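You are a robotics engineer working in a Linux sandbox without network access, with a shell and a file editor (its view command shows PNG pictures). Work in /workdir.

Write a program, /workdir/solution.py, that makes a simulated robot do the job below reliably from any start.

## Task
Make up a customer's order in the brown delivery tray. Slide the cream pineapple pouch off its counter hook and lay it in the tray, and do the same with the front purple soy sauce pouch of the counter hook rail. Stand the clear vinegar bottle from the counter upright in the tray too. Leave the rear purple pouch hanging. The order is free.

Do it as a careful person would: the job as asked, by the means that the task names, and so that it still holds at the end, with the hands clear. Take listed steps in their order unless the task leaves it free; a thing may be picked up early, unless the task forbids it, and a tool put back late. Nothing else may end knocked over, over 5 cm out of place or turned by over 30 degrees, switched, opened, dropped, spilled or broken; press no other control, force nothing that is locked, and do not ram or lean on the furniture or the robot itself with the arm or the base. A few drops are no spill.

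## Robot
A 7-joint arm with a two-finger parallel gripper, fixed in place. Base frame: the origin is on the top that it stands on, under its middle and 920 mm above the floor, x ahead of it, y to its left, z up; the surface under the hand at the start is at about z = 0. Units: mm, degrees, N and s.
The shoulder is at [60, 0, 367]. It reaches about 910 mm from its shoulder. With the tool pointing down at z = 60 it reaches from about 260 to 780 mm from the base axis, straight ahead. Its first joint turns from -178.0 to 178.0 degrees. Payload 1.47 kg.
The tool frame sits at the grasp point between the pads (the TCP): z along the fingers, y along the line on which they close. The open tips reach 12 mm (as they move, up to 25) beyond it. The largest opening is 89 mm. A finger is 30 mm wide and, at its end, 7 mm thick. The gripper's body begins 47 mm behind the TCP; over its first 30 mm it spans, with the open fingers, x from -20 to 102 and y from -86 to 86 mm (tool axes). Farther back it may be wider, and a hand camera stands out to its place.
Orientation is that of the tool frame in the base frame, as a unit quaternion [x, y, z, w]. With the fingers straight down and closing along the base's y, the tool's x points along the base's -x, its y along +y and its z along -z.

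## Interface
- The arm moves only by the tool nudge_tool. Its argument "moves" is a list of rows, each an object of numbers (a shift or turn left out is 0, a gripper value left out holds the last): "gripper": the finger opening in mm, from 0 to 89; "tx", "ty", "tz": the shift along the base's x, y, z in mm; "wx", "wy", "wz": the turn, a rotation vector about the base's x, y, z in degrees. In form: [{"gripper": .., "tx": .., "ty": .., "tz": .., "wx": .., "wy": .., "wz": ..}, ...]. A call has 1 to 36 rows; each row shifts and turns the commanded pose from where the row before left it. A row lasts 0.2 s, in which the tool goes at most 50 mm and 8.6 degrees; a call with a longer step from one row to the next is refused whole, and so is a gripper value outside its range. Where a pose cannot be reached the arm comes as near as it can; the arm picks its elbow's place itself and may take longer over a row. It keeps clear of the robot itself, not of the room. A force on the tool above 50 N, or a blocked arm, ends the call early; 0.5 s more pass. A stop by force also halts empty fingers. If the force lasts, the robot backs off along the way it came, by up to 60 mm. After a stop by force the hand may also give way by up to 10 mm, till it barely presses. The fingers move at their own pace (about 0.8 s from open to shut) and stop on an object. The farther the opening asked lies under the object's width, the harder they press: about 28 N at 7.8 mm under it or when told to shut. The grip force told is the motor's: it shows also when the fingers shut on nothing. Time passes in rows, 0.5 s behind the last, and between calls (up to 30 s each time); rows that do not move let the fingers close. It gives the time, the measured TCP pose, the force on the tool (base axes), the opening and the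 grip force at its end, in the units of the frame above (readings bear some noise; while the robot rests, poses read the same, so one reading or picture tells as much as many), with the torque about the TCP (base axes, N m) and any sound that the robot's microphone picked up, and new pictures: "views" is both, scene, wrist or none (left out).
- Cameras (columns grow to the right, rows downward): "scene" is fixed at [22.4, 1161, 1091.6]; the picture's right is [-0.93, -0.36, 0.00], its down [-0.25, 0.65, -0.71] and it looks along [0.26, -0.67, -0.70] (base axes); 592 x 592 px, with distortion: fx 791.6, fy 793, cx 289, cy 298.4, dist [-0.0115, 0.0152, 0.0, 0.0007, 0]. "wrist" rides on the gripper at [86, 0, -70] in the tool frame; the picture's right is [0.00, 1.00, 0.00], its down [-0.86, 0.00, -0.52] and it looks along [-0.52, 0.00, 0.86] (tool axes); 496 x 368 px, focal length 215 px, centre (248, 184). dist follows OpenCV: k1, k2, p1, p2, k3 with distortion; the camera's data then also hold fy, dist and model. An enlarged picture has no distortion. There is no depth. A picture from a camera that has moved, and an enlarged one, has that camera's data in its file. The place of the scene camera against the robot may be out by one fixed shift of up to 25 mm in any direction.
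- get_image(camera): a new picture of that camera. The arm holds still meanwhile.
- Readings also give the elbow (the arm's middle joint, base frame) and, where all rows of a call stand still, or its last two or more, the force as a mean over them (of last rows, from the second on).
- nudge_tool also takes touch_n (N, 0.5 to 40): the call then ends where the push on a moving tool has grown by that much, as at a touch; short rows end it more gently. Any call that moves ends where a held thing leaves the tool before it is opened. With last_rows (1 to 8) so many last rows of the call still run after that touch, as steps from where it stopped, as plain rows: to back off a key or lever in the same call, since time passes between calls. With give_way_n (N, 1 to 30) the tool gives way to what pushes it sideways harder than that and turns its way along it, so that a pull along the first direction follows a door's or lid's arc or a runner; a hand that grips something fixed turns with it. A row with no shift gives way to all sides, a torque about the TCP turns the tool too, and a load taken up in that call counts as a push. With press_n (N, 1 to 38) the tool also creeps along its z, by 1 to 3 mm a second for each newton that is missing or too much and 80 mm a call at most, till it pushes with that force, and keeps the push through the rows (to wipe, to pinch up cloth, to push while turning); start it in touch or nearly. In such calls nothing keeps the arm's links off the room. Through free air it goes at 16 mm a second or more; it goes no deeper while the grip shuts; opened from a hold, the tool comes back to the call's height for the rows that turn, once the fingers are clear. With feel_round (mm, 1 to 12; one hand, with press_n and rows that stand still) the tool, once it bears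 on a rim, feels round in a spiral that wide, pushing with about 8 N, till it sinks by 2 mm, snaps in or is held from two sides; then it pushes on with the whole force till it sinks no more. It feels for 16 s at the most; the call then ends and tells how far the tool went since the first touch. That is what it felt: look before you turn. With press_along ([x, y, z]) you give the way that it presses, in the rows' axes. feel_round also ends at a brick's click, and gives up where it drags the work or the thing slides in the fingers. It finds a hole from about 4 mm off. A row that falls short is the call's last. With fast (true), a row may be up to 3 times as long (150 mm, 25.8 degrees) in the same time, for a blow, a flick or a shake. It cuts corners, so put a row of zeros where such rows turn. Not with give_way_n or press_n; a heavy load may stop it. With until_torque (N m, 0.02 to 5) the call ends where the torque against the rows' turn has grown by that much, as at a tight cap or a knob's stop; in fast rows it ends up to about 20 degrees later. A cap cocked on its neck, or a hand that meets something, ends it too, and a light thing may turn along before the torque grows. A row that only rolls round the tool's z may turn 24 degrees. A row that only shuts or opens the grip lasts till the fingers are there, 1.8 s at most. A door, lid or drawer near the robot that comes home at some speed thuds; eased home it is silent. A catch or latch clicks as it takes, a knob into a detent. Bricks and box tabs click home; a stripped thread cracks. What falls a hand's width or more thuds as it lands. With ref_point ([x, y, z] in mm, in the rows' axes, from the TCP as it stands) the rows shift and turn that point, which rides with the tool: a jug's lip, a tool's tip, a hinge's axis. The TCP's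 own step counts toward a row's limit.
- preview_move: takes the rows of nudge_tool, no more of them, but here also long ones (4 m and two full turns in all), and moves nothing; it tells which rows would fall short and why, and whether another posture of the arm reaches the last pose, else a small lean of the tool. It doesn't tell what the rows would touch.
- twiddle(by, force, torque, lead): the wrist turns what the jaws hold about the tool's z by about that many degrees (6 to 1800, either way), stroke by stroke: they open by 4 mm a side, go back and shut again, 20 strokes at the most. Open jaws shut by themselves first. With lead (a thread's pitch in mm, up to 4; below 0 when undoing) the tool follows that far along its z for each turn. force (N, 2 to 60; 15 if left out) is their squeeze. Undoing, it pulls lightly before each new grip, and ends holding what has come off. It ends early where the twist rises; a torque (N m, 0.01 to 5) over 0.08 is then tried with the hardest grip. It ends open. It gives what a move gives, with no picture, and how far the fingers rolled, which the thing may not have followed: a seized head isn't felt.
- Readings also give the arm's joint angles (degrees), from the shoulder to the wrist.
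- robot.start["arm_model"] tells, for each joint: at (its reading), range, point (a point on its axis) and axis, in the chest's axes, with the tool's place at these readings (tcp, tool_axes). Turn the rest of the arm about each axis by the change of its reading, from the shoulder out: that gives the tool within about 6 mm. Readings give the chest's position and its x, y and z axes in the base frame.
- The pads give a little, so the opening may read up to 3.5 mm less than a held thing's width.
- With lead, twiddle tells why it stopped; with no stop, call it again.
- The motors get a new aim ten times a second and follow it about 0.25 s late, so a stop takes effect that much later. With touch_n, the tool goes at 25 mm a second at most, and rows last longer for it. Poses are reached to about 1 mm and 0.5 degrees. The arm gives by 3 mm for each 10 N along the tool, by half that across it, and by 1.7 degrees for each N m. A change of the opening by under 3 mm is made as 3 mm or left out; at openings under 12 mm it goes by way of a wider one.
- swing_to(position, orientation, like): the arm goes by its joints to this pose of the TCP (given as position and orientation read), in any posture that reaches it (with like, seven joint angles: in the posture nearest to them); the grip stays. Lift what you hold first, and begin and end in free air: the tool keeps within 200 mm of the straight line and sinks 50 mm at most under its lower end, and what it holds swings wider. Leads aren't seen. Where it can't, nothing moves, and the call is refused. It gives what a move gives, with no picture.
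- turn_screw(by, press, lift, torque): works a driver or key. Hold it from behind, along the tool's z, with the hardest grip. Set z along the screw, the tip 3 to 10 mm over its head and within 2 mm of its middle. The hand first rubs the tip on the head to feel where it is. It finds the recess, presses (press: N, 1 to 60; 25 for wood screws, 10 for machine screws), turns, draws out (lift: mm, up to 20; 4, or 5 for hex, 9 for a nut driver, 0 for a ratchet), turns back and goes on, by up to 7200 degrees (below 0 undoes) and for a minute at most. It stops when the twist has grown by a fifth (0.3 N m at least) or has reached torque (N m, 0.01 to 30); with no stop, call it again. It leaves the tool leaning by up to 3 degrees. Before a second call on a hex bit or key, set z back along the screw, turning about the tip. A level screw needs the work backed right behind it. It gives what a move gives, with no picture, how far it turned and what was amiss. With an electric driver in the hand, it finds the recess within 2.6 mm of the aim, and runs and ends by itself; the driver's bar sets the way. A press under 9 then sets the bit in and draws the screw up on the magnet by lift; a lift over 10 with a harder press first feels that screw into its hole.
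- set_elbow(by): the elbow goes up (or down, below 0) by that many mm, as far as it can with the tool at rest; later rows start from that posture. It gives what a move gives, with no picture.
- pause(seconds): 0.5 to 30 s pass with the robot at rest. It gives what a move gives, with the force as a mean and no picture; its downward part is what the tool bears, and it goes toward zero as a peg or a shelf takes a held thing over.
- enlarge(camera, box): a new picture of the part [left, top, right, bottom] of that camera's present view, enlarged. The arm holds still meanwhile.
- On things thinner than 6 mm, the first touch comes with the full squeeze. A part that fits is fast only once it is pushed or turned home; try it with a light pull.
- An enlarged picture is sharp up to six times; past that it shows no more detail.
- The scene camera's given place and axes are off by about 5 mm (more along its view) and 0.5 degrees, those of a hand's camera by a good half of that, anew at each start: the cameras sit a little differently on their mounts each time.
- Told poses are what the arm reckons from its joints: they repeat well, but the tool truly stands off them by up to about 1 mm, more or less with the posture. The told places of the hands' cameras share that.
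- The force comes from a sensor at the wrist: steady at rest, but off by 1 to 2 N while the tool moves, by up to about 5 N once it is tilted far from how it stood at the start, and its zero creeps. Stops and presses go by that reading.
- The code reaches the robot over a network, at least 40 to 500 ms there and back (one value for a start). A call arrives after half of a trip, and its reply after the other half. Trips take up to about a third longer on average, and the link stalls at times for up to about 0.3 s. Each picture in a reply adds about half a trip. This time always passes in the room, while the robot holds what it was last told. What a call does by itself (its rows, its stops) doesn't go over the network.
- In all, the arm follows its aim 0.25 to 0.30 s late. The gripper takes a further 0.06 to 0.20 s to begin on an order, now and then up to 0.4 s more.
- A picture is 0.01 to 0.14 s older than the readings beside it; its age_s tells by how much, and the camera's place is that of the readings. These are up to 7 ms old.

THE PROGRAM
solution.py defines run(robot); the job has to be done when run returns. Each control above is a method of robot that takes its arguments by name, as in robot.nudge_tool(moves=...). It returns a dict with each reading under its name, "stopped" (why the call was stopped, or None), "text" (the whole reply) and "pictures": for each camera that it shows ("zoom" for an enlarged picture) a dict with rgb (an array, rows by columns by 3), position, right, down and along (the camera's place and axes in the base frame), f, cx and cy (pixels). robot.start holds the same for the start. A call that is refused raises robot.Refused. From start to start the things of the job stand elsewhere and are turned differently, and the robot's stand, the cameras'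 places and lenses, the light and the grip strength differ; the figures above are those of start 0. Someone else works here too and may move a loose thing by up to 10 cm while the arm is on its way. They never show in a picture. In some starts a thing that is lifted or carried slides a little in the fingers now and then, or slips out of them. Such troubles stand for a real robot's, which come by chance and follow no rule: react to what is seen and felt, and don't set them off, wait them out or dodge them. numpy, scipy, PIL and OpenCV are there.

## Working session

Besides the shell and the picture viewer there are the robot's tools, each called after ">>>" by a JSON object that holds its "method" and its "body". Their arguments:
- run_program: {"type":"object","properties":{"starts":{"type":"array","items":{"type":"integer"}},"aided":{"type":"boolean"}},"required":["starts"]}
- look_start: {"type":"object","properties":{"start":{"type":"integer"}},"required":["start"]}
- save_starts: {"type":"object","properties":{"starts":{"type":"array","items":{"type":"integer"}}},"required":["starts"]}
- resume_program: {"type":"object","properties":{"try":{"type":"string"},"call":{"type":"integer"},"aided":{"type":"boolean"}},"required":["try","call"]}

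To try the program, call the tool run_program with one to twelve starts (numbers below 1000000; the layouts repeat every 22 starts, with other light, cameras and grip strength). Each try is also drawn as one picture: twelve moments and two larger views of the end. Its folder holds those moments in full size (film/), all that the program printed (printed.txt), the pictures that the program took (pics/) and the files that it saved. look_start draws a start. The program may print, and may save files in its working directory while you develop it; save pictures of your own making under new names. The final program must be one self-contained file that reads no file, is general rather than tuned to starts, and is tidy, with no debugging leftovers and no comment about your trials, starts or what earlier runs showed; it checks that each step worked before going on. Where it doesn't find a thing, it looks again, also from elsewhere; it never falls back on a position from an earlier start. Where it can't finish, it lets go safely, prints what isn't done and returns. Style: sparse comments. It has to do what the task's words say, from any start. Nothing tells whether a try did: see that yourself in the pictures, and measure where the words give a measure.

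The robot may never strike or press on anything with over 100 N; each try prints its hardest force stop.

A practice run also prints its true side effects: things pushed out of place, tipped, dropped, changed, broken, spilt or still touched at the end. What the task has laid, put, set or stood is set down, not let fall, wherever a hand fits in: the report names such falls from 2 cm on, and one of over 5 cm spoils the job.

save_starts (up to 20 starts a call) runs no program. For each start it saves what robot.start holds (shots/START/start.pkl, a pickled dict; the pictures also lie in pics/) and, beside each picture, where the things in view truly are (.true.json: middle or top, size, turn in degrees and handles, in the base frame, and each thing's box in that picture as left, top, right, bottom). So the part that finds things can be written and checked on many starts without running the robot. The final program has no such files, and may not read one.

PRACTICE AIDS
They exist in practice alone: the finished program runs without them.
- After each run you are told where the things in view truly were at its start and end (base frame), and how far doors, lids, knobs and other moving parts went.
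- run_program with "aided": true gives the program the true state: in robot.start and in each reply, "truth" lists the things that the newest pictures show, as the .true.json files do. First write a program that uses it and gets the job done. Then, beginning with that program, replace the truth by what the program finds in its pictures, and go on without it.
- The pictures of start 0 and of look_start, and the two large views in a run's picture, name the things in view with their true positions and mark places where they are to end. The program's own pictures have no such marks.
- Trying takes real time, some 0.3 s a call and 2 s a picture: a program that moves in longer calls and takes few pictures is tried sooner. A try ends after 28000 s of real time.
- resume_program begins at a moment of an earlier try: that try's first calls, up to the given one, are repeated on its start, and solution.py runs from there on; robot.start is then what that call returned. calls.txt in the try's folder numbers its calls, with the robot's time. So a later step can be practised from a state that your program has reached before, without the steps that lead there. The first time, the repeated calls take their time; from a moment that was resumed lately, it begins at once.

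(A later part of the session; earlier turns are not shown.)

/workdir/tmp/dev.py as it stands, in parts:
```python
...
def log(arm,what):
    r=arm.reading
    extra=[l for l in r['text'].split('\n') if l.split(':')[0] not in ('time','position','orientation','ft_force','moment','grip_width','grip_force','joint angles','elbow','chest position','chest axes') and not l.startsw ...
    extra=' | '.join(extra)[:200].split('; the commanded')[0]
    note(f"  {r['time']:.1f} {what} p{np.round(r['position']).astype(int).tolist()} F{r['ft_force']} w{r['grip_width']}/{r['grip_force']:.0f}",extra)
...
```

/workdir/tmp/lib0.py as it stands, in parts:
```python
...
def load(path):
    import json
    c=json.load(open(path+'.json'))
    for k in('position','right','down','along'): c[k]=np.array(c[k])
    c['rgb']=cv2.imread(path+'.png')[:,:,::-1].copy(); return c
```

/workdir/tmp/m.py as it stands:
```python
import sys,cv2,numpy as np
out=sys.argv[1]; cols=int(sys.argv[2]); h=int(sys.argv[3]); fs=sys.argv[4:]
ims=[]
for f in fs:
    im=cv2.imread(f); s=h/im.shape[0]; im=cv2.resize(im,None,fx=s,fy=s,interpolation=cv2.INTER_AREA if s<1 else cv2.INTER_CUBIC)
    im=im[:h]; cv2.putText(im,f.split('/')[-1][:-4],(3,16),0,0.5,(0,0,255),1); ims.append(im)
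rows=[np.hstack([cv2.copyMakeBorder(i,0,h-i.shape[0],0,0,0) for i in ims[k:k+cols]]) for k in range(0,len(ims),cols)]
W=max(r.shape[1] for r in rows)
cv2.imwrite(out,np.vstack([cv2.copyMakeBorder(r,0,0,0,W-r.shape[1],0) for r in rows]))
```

```bash
cd /workdir && sed -n '14,200p' runs/010_start34/log.txt | cut -c1-140; python3 tmp/m.py tmp/v.png 5 330 runs/010_start34/pics/*zoom*.png
```

```text
soy twist 8
  31.8 swing dq 1.3 p[239, 672, 301] F[0.0, -0.1, -0.2] w24.1/0 
  33.5 swing dq 4.5 p[403, 684, 399] F[0.2, 0.3, -0.1] w24.1/0 
  35.6 swing dq 4.6 p[504, 628, 304] F[0.0, 0.1, -0.2] w24.1/0 
  37.5 move p[504, 681, 258] F[-0.1, 0.0, 0.0] w24.1/0 
  39.6 grip 0 p[505, 681, 258] F[-0.5, 0.6, 0.0] w10.9/21 
  41.3 pause p[505, 681, 258] F[-0.6, 0.5, 0.2] w10.9/20 
    truth [('soy', [512, 698, 194], 17), ('pin', [544, 390, 216], 0), ('vin', [185, 591, 98], 0), ('soy', [543, 697, 192], 18)]
  44.7 move p[465, 680, 261] F[0.3, 0.0, -1.1] w10.9/21 
  47.6 move p[425, 680, 263] F[0.4, 0.1, -1.8] w2.0/17 
  50.0 move p[394, 681, 266] F[0.3, -0.6, -2.0] w1.7/18 
  51.5 move p[381, 681, 272] F[0.3, -0.3, -1.7] w1.7/18 
  53.4 move p[364, 680, 287] F[0.6, 0.1, -2.0] w1.7/17 
  56.1 move p[338, 680, 315] F[0.2, -0.3, -2.0] w1.7/18 
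    truth [('soy', [336, 702, 247], None), ('pin', [544, 390, 216], 0), ('vin', [185, 591, 98], 0), ('soy', [543, 697, 192], 18)]
flat [255. 435.  17.]
  60.1 swing dq 2.0 p[343, 560, 426] F[0.2, 0.0, -1.8] w1.7/18 
  62.7 swing dq 1.4 p[333, 483, 211] F[0.1, -0.4, -1.3] w1.7/18 
    truth [('soy', [340, 475, 140], None), ('pin', [544, 390, 216], 0), ('vin', [185, 591, 98], 0), ('soy', [543, 697, 192], 18)]
  68.3 move p[227, 404, 72] F[-0.3, -0.6, -0.1] w1.7/18 out of reach, approached as far as the arm can: row 21 (row 21: the arm would meet t
  69.6 grip 28.0 p[227, 404, 72] F[0.3, -0.4, -0.5] w27.9/1 
  70.7 move p[222, 405, 73] F[0.4, 0.2, -0.6] w27.9/0 out of reach, approached as far as the arm can: row 2 (row 2: the arm would meet the r
  71.6 move p[221, 405, 76] F[0.7, 0.0, -0.9] w27.9/0 out of reach, approached as far as the arm can: row 1 (row 1: the arm would meet the r
    truth [('soy', [265, 423, 35], None), ('pin', [544, 390, 216], 0), ('vin', [185, 591, 98], 0), ('soy', [543, 697, 192], 18)]
pineapple twist 32
  73.7 swing dq 1.2 p[332, 499, 233] F[0.4, 0.3, -1.6] w27.9/1 
  75.1 swing dq 1.4 p[531, 442, 344] F[0.2, -0.3, -2.3] w27.9/1 
  77.2 move p[530, 417, 280] F[0.3, 0.8, -1.1] w27.9/1 
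  78.5 grip 0 p[530, 417, 280] F[-0.5, 1.7, 0.1] w2.0/18 
  80.2 pause p[530, 417, 280] F[-0.1, 1.8, -0.1] w2.0/17 
    truth [('soy', [538, 413, 212], None), ('pin', [544, 376, 215], None), ('vin', [185, 591, 98], 0), ('soy', [543, 697, 192], 18)]
  83.6 move p[486, 418, 288] F[2.3, 0.2, -1.7] w2.7/19 
  87.5 move p[425, 419, 292] F[2.2, -0.1, -1.7] w2.0/17 
  89.6 move p[400, 418, 294] F[1.3, -0.1, -1.6] w2.0/18 
  91.0 move p[392, 419, 299] F[1.4, 0.3, -2.3] w2.4/18 
  92.9 move p[374, 418, 314] F[2.0, -0.4, -3.6] w2.4/19 
  95.8 move p[343, 418, 343] F[-0.1, 0.0, -2.8] w2.7/19 
    truth [('soy', [330, 421, 272], None), ('pin', [342, 394, 265], None), ('vin', [185, 591, 98], 0), ('soy', [543, 697, 192], 18)]
flat [240. 270.  15.]
  97.9 swing dq 1.8 p[317, 384, 319] F[0.7, 0.5, -3.1] w2.4/18 
  99.6 swing dq 10.1 p[261, 344, 270] F[0.3, 0.1, -2.7] w2.4/19 
  101.4 swing dq 3.6 p[164, 301, 209] F[0.4, 0.4, -2.8] w2.4/18 
    truth [('soy', [163, 285, 136], None), ('pin', [164, 315, 127], None), ('vin', [185, 591, 98], 0)]
  106.8 move p[292, 248, 45] F[3.5, -1.2, 4.2] w3.1/19 
  108.7 grip 28.0 p[293, 248, 46] F[0.4, -0.3, 0.2] w27.9/0 
  110.6 move p[304, 244, 81] F[0.5, -0.5, 0.0] w27.9/0 
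  111.9 move p[307, 242, 143] F[-0.2, 0.1, 0.2] w27.9/0 
    truth [('soy', [251, 246, 16], None), ('pin', [252, 281, 18], None), ('vin', [185, 591, 98], 0)]
```

View /workdir/tmp/v.png

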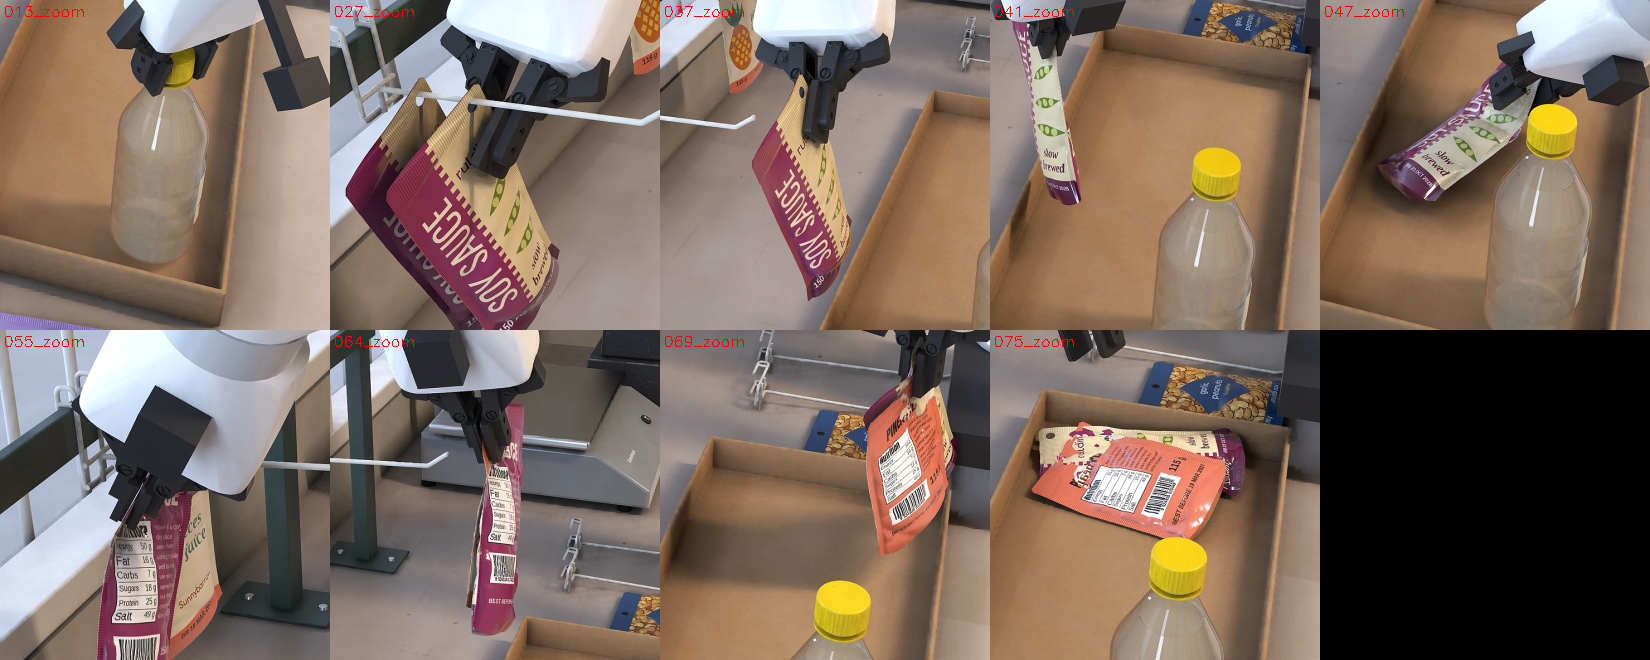

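```bash
cd /workdir && python3 - <<'E'
s=open('tmp/dev.py').read()
s=s.replace("[:200].split(","[:400].split(").replace("""w{r['grip_width']}/{r['grip_force']:.0f}\"""","""w{r['grip_width']}/{r['grip_force']:.0f} q{np.round(r['joint angles']).astype(int).tolist()}\".replace(', ',',')""")
open('tmp/dev.py','w').write(s)
E
grep -h "out of reach" runs/0{09,10}*/log.txt | cut -c1-330; ls runs/010_start34/film
```

```text
  71.1 move p[227, 405, 73] F[-0.3, -0.4, -0.9] w1.6/25 out of reach, approached as far as the arm can: row 21 (row 21: the arm would meet the robot's body; short by 10.0 mm and 0.0 degrees)
  73.9 move p[221, 405, 74] F[-0.2, -0.2, -0.7] w28.0/0 out of reach, approached as far as the arm can: row 2 (row 2: the arm would meet the robot's body; short by 6.0 mm and 0.0 degrees)
  75.0 move p[219, 405, 77] F[-0.2, 0.0, -0.4] w28.0/0 out of reach, approached as far as the arm can: row 1 (row 1: the arm would meet the robot's body; short by 19.0 mm and 0.0 degrees)
  68.3 move p[227, 404, 72] F[-0.3, -0.6, -0.1] w1.7/18 out of reach, approached as far as the arm can: row 21 (row 21: the arm would meet the robot's body; short by 10.0 mm and 0.0 degrees)
  70.7 move p[222, 405, 73] F[0.4, 0.2, -0.6] w27.9/0 out of reach, approached as far as the arm can: row 2 (row 2: the arm would meet the robot's body; short by 7.0 mm and 0.0 degrees)
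  71.6 move p[221, 405, 76] F[0.7, 0.0, -0.9] w27.9/0 out of reach, approached as far as the arm can: row 1 (row 1: the arm would meet the robot's body; short by 20.0 mm and 0.0 degrees)
  64.4 move p[227, 404, 73] F[-0.1, 0.0, -0.7] w1.6/25 out of reach, approached as far as the arm can: row 21 (row 21: the arm would meet the robot's body; short by 10.0 mm and 0.0 degrees)
  66.8 move p[222, 406, 74] F[0.0, 0.0, -0.3] w28.2/0 out of reach, approached as far as the arm can: row 2 (row 2: the arm would meet the robot's body; short by 7.0 mm and 0.0 degrees)
  67.7 move p[221, 405, 76] F[0.0, 0.0, -0.2] w28.2/0 out of reach, approached as far as the arm can: row 1 (row 1: the arm would meet the robot's body; short by 20.0 mm and 0.0 degrees)
00_0s.png
01_8s.png
02_15s.png
03_28s.png
04_40s.png
05_50s.png
06_56s.png
07_68s.png
08_80s.png
09_93s.png
10_98s.png
11_112s.png
```

View /workdir/runs/010_start34/film.png

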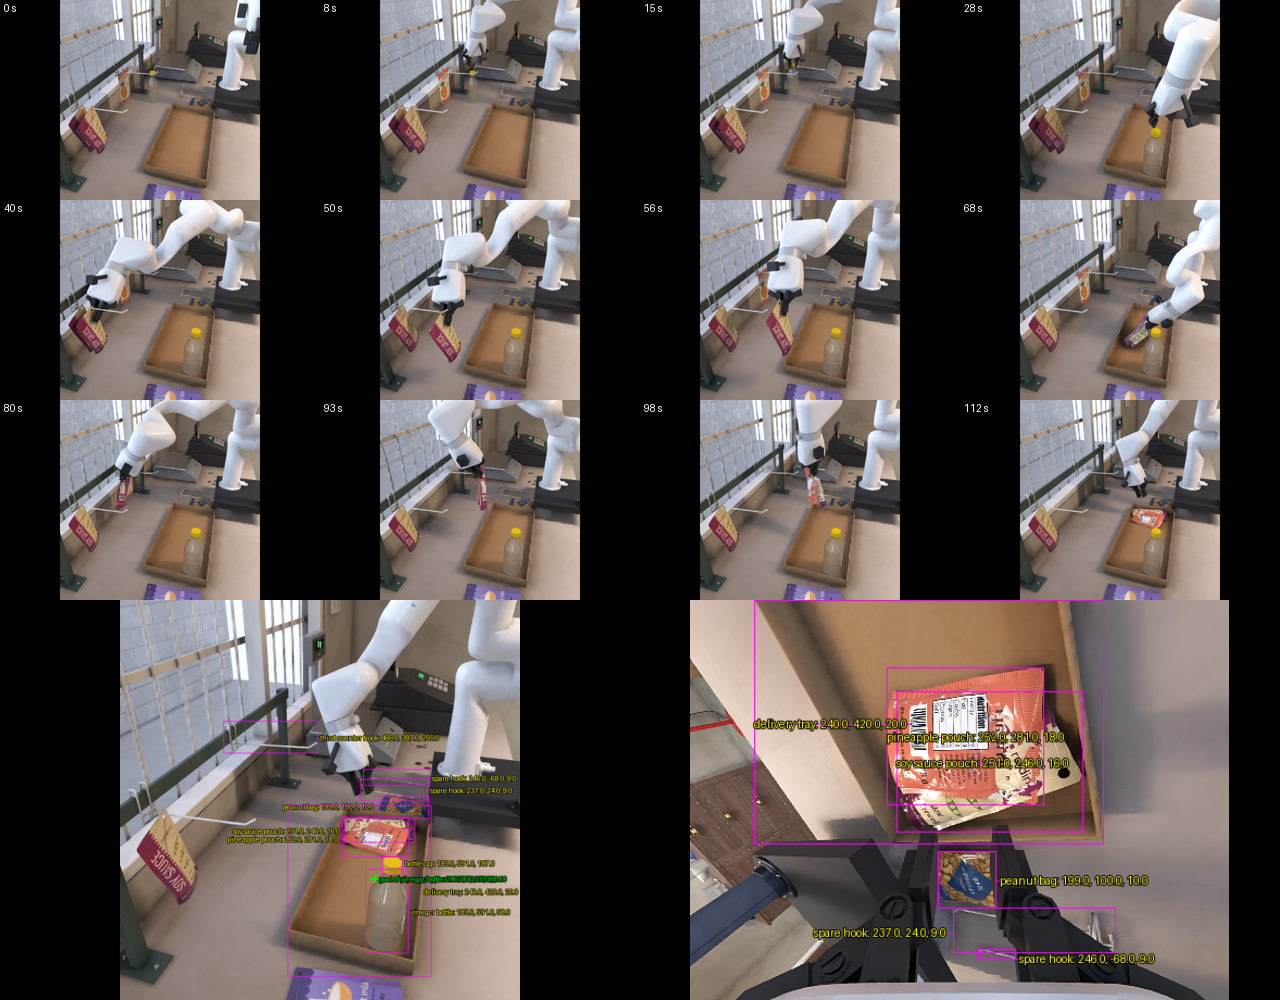

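```bash
cd /workdir && grep -n "" runs/010_start34/calls.txt | sed -n '33,42p'; cat > tmp/x1.py <<'E'
def run(robot):
    r=robot.start
    import pickle
    print(r['joint angles'],r['elbow'],r['position'],r['orientation'])
    for mv in ({'tx':-30},{'tz':-30},{'ty':-30},{'ty':30},{'wz':10},{'wz':-10}):
        print(mv,robot.preview_move(moves=[mv])['text'][:300].replace('\n',' | '))
    for by in (30,-60):
        r=robot.set_elbow(by=by); print(by,r['joint angles'],r['elbow'],r['stopped'],r['text'].split('\n')[-1][:200])
        print(robot.preview_move(moves=[{'tx':-30}])['text'][:300].replace('\n',' | '))
E
cp tmp/x1.py solution.py
```

```text
33:33 69.6 s nudge_tool
34:34 70.7 s nudge_tool
35:35 71.6 s nudge_tool
36:36 71.8 s enlarge
37:37 73.7 s swing_to
38:38 75.1 s swing_to
39:39 77.2 s nudge_tool
40:40 78.5 s nudge_tool
41:41 80.2 s pause
42:42 80.4 s enlarge
```

>>> {"method": "resume_program", "body": {"try": "runs/010_start34", "call": 32}}

```text
start 34: the program ran to its end; ended at 72 s after 10 calls; force stops 0; side effects: soy pack is still touched; picture: runs/011_start34/film.png
truly, at the start (base frame, mm): soy sauce pouch middle [508.0, 697.0, 194.0], turned -89.0 degrees; delivery tray top [240.0, 420.0, 4.0], turned 0.0 degrees; pineapple pouch middle [544.0, 390.0, 216.0], turned -89.0 degrees; vinegar bottle middle [494.0, 135.0, 94.0], turned -86.0 degrees
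truly, at the end (base frame, mm): soy sauce pouch middle [272.0, 422.0, 37.0]; delivery tray top [240.0, 420.0, 4.0], turned 0.0 degrees; pineapple pouch middle [544.0, 390.0, 216.0], turned -89.0 degrees; vinegar bottle middle [185.0, 591.0, 98.0], turned -86.0 degrees; delivery tray middle [240.0, 420.0, 20.0], turned 0.0 degrees; bottle cap middle [185.0, 591.0, 187.0], turned -86.0 degrees; peanut bag middle [199.0, 100.0, 10.0], turned -92.0 degrees; coconut milk pouch middle [225.0, 750.0, 9.0], turned -84.0 degrees; third counter hook middle [486.0, 390.0, 294.0], turned -90.0 degrees; spare hook middle [237.0, 24.0, 9.0], turned 36.0 degrees; soy sauce pouch middle [543.0, 697.0, 192.0], turned -88.0 degrees
[116.6, 35.9, -35.5, 130.2, -32.4, 31.1, 175.4] [-4.9, 197.9, 579.0] [226.7, 404.1, 72.2] [0.82, -0.478, 0.305, -0.078]
{'tx': -30} would fall short: row 1 (row 1: the arm would meet the robot's body; short by 28.0 mm and 0.0 degrees; another posture of the arm reaches the last pose)
{'tz': -30} would fall short: row 1 (row 1: the arm would meet the robot's body; short by 29.0 mm and 0.0 degrees; another posture of the arm reaches the last pose)
{'ty': -30} would fall short: row 1 (row 1: the arm would meet the robot's body; short by 25.0 mm and 0.0 degrees; another posture of the arm reaches the last pose)
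{'ty': 30} every row is in reach
{'wz': 10} would fall short: row 1 (row 1: the arm would meet the robot's body; short by 0.0 mm and 5.0 degrees; another posture of the arm reaches the last pose)
{'wz': -10} would fall short: row 1 (row 1: the arm would meet the robot's body; short by 0.0 mm and 5.0 degrees; another posture of the arm reaches the last pose)
30 [116.6, 35.8, -35.5, 130.2, -32.4, 31.1, 175.3] [-5.1, 197.9, 580.0] None chest axes: [[1.0, 0.0, 0.0], [0.0, 1.0, 0.0], [0.0, 0.0, 1.0]]
would fall short: row 1 (row 1: the arm would meet the robot's body; short by 28.0 mm and 0.0 degrees; another posture of the arm reaches the last pose)
-60 [116.6, 35.8, -35.5, 130.2, -32.4, 31.1, 175.3] [-5.1, 197.9, 580.0] None chest axes: [[1.0, 0.0, 0.0], [0.0, 1.0, 0.0], [0.0, 0.0, 1.0]]
would fall short: row 1 (row 1: the arm would meet the robot's body; short by 28.0 mm and 0.0 degrees; another posture of the arm reaches the last pose)
```

```bash
cd /workdir && cat > tmp/col.py <<'E'
import numpy as np,cv2,sys,pickle
from scipy import ndimage
def ramp(v,a,b): return np.clip((v-a)/(b-a),0,1)
def band(h,a,b,soft=4): return ramp(h,a-soft,a)*ramp(h,b+soft,b)
def colours(rgb):
    rgb=cv2.GaussianBlur(rgb.astype(np.float32),(0,0),0.7)+4
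    top=rgb.max(2); grey=(rgb.min(2)>0.68*top)&(top>60)&(top<240)
    ref=np.median(rgb[grey]/top[grey,None],0)
    rgb=rgb*((np.array([1,0.945,0.89])/ref)).astype(np.float32)
    h,s,v=cv2.split(cv2.cvtColor(rgb/255,cv2.COLOR_RGB2HSV)); v=v/np.median(v[grey])
    h=(h+60)%360-60
    return dict(rail=band(h,85,190,20)*ramp(s,0.04,0.12)*ramp(v,0.95,0.7),
      tray=band(h,24,39)*ramp(s,0.32,0.42)*ramp(s,0.85,0.75),
      cap=band(h,45,64)*ramp(s,0.4,0.55)*ramp(v,0.5,0.7),
      purple=band(h,-48,-12,6)*ramp(s,0.25,0.4),
      orange=band(h,3,18)*ramp(s,0.38,0.5)*ramp(v,0.4,0.6)),ref
if __name__=='__main__':
    cam=sys.argv[1]; tiles=[]
    for s in map(int,sys.argv[2:]):
        rgb=cv2.imread(f'shots/{s}/pics/000_{cam}.png')[:,:,::-1]; m,ref=colours(rgb)
        out=np.repeat(rgb.mean(2,keepdims=True)*0.3,3,2)
        for k,c in dict(rail=(0,255,0),tray=(60,120,255),cap=(255,255,0),purple=(255,0,255),orange=(255,60,0)).items(): out=out*(1-m[k][...,None])+m[k][...,None]*c
        out=np.ascontiguousarray(out.astype(np.uint8)); cv2.putText(out,f'{s} {np.round(ref,2)}',(5,25),0,0.8,(255,255,255),2); tiles.append(cv2.resize(out,None,fx=0.54,fy=0.54,interpolation=cv2.INTER_AREA) if cam=='scene' else cv2.resize(out,None,fx=0.64,fy=0.64,interpolation=cv2.INTER_AREA))
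    while len(tiles)%6: tiles.append(tiles[0]*0)
    cv2.imwrite('tmp/v.png',np.vstack([np.hstack(tiles[i:i+6]) for i in range(0,len(tiles),6)])[:,:,::-1])
E
python3 tmp/col.py scene $(seq 0 29)
```

```text
(no output)
```

View /workdir/tmp/v.png

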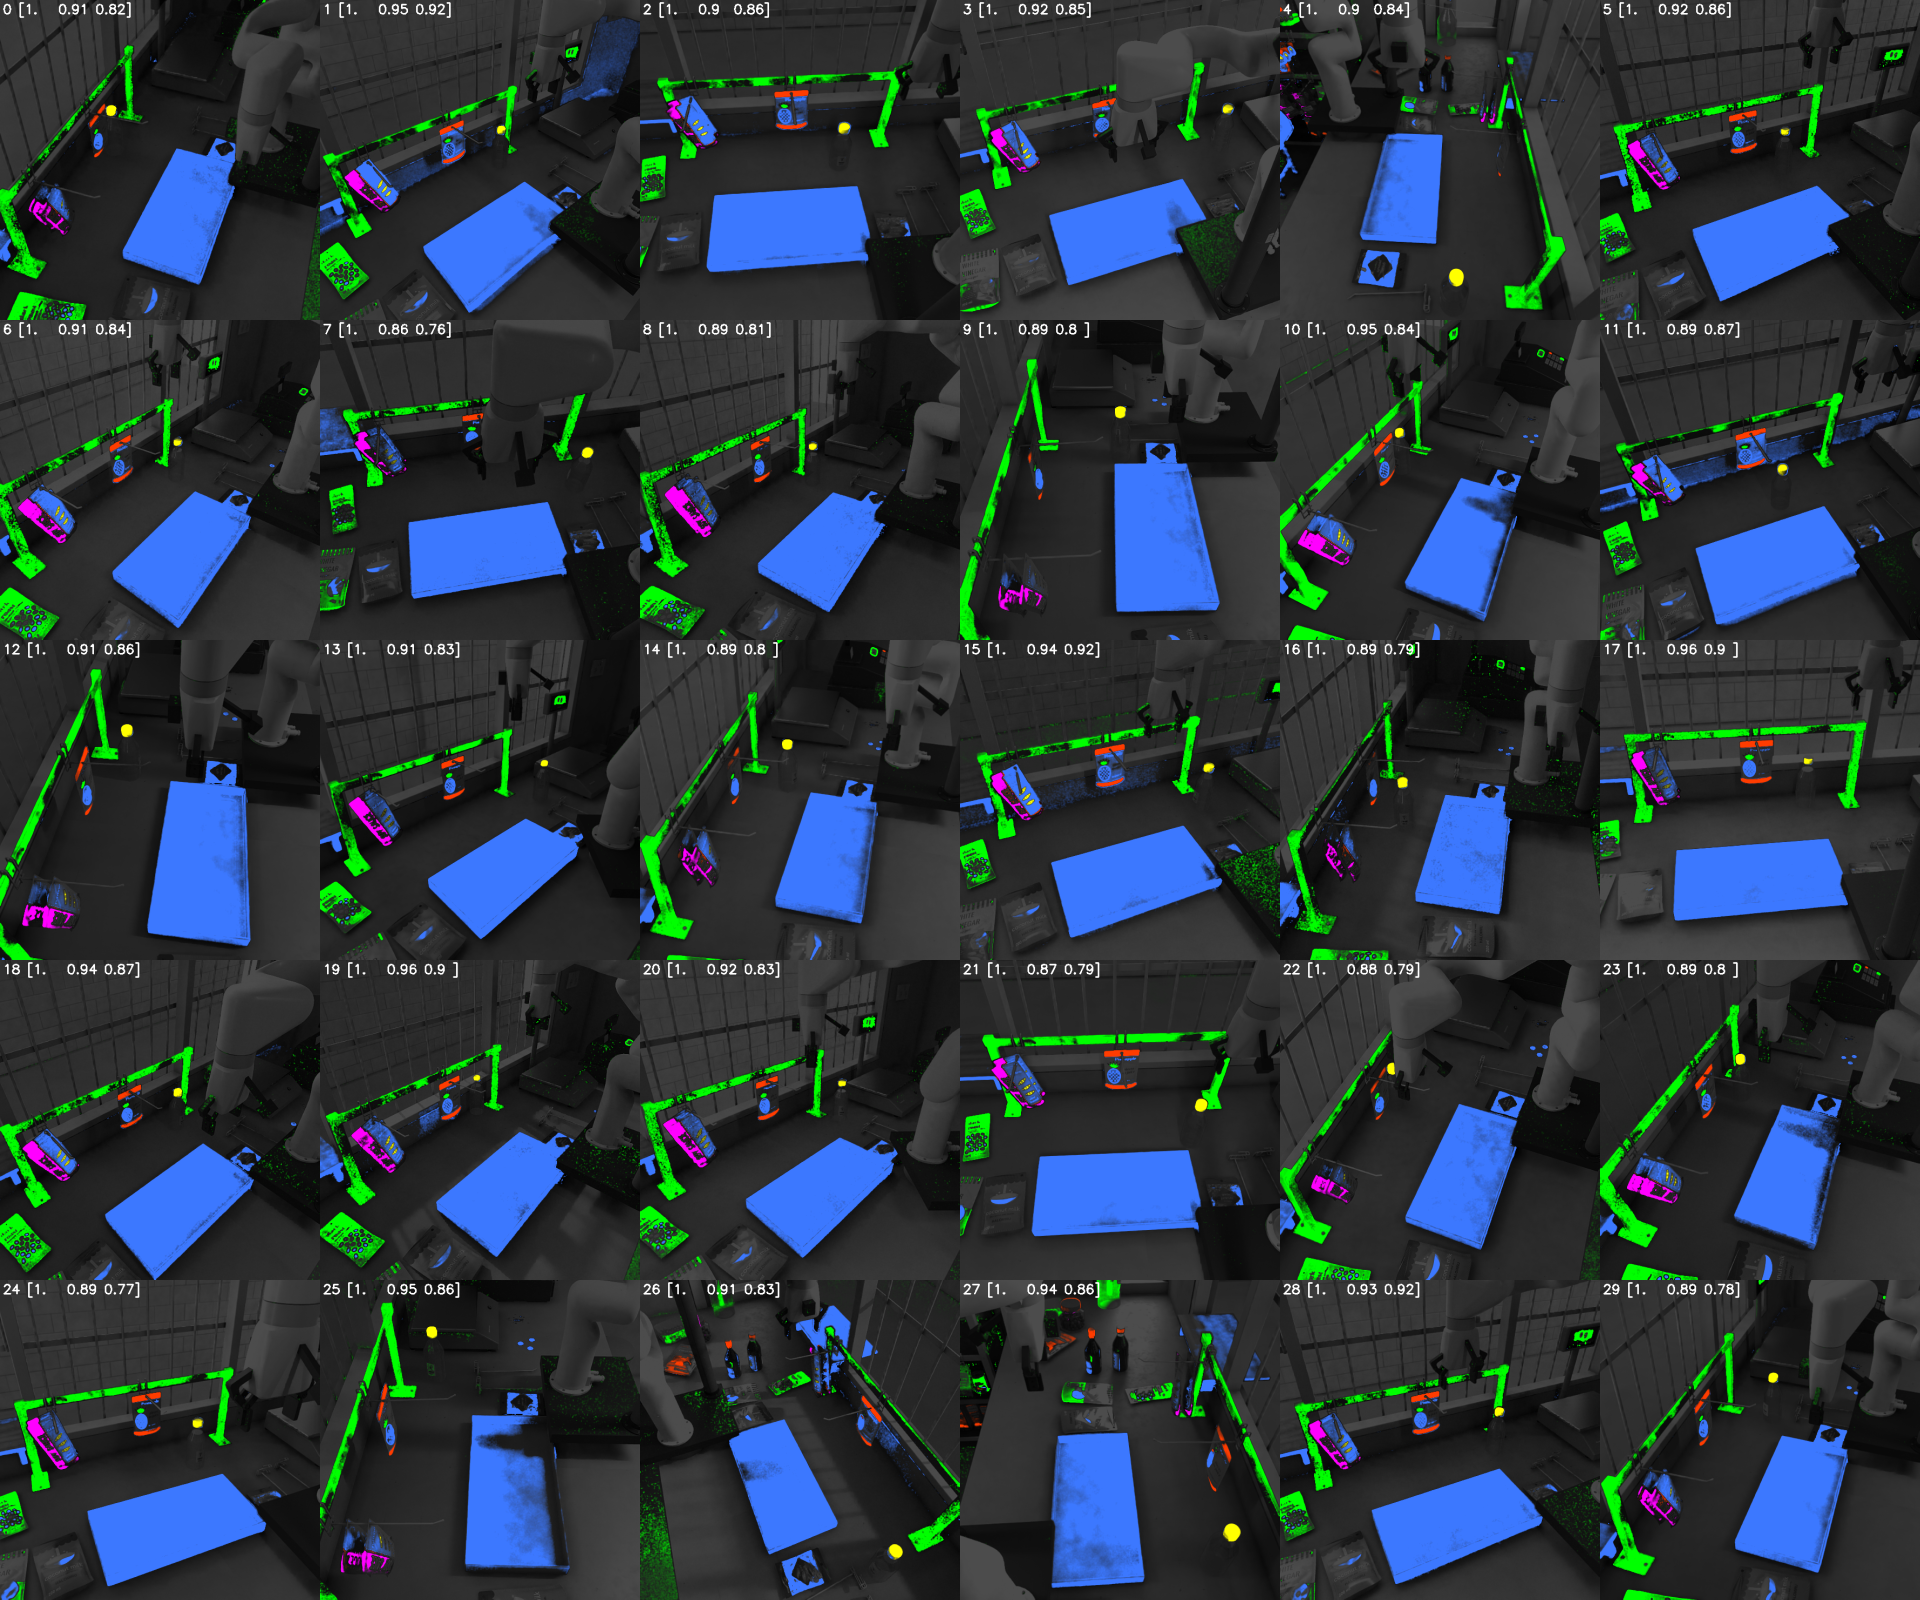

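```bash
cd /workdir && python3 - <<'E'
import pickle,numpy as np
from scipy.spatial.transform import Rotation as R
S=set();W=set()
for s in range(40):
    d=pickle.load(open(f'shots/{s}/start.pkl','rb')); c=d['pictures']['wrist']; Rt=R.from_quat(d['orientation']).as_matrix()
    W.add((tuple(np.round(Rt.T@(np.array(c['position'])-d['position']))+0),tuple(np.round(Rt.T@c['along'],2)+0),c['f'],c['rgb'].shape,str(c.get('dist'))))
    c=d['pictures']['scene']; S.add((c.get('model'),str(c.get('dist')),c['rgb'].shape,c['cx'],c['cy']))
    if s<22: print(s,d['position'],d['joint angles'],np.round(c['position']),c['f'])
print(W,S,d['pictures']['scene'].keys())
E
```

```text
0 [81.5, 423.3, 363.9] [80.9, -10.1, 5.8, 121.6, 1.1, 68.4, -93.8] [  22. 1161. 1092.] 791.6
1 [355.6, 65.2, 407.4] [57.7, -43.3, -31.7, 133.8, -21.3, 85.1, -144.6] [-132.  741.  796.] 500.4
2 [384.3, 72.8, 388.3] [68.2, -41.3, -41.3, 132.2, -26.1, 82.3, -141.4] [-213.  452.  884.] 571.8
3 [201.2, 336.9, 407.6] [59.0, -22.3, 6.8, 125.4, 2.6, 76.8, -115.3] [-481.  612. 1155.] 786.5
4 [340.2, 315.7, 425.7] [37.6, -11.3, 9.7, 112.6, 1.9, 78.6, -133.3] [982. 426. 833.] 518.1
5 [439.3, 71.7, 460.1] [85.8, -37.3, -52.4, 111.2, -28.7, 93.2, -141.8] [-287.  658.  734.] 545.8
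6 [478.9, 231.2, 465.1] [22.7, 0.6, 6.3, 93.6, -0.1, 85.8, -151.1] [-37. 973. 757.] 513.5
7 [191.6, 395.3, 454.6] [61.1, -11.9, 9.2, 108.5, 1.9, 83.4, -110.1] [-177.  511.  940.] 580.7
8 [389.6, -39.3, 400.8] [64.2, -51.6, -47.4, 129.0, -35.3, 91.4, -150.7] [-56. 966. 642.] 513.9
9 [227.0, 354.2, 364.3] [57.9, -16.4, 6.1, 127.5, 1.9, 68.8, -116.9] [ 362. 1024.  809.] 655.3
10 [478.0, 238.1, 455.4] [23.8, 0.7, 5.9, 95.1, -0.1, 84.1, -150.4] [112. 914. 827.] 557.0
11 [456.2, 38.2, 427.3] [84.3, -39.0, -57.1, 114.6, -31.9, 89.3, -145.5] [-173.  648.  899.] 560.5
12 [284.0, 437.4, 380.2] [56.3, 2.5, 6.8, 105.3, -0.3, 72.1, -116.8] [276. 967. 864.] 661.1
13 [386.2, -158.1, 457.9] [-38.5, -22.6, 9.9, 117.3, 3.8, 85.0, 150.3] [463. 739. 700.] 521.3
14 [119.1, 429.3, 439.4] [75.8, -8.9, 5.8, 108.1, 0.9, 80.8, -98.6] [ 142. 1333.  972.] 791.6
15 [442.4, 259.4, 374.8] [28.2, -2.9, 5.8, 112.3, 0.3, 70.6, -146.1] [-274.  677.  804.] 568.9
16 [44.2, 402.9, 418.0] [85.6, -14.8, 5.8, 117.3, 1.5, 77.5, -89.1] [ 145. 1310.  954.] 791.6
17 [376.5, 107.5, 465.5] [68.4, -35.5, -33.9, 119.2, -19.1, 91.4, -140.8] [-624.  538.  908.] 791.6
18 [166.9, 403.9, 402.7] [68.5, -11.9, 6.0, 117.0, 1.2, 74.9, -105.8] [-96. 849. 822.] 505.2
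19 [391.7, -16.2, 428.0] [81.4, -61.1, -47.6, 123.1, -41.7, 103.3, -138.0] [-76. 858. 722.] 490.9
20 [445.6, -79.1, 394.6] [-41.2, -18.5, 25.6, 122.5, 8.2, 74.4, 161.0] [505. 745. 671.] 514.5
21 [371.3, 123.9, 372.1] [64.0, -34.8, -33.9, 135.1, -19.2, 75.7, -139.9] [-185.  461.  888.] 591.8
{((np.float64(85.0), np.float64(0.0), np.float64(-69.0)), (np.float64(-0.52), np.float64(0.0), np.float64(0.86)), 215.3, (368, 496, 3), 'None'), ((np.float64(86.0), np.float64(-1.0), np.float64(-69.0)), (np.float64(-0.52), np.float64(0.0), np.float64(0.86)), 215.3, (368, 496, 3), 'None'), ((np.float64(85.0), np.float64(-1.0), np.float64(-68.0)), (np.float64(-0.52), np.float64(0.0), np.float64(0.86)), 215.3, (368, 496, 3), 'None'), ((np.float64(85.0), np.float64(-1.0), np.float64(-69.0)), (np.float64(-0.52), np.float64(0.0), np.float64(0.85)), 215.3, (368, 496, 3), 'None'), ((np.float64(86.0), np.float64(-1.0), np.float64(-69.0)), (np.float64(-0.52), np.float64(0.0), np.float64(0.85)), 215.3, (368, 496, 3), 'None'), ((np.float64(86.0), np.float64(0.0), np.float64(-69.0)), (np.float64(-0.52), np.float64(0.0), np.float64(0.86)), 215.3, (368, 496, 3), 'None'), ((np.float64(85.0), np.float64(-1.0), np.float64(-70.0)), (np.float64(-0.51), np.float64(0.0), np.float64(0.86)), 215.3, (368, 496, 3), 'None'), ((np.float64(85.0), np.float64(-1.0), np.float64(-69.0)), (np.float64(-0.52), np.float64(0.0), np.float64(0.86)), 215.3, (368, 496, 3), 'None')} {('radial', '[-0.0115  0.0152  0.      0.0007  0.    ]', (592, 592, 3), 289.0, 298.4)} dict_keys(['position', 'right', 'down', 'along', 'f', 'cx', 'cy', 'fy', 'dist', 'model', 'age_s', 'rgb'])
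```

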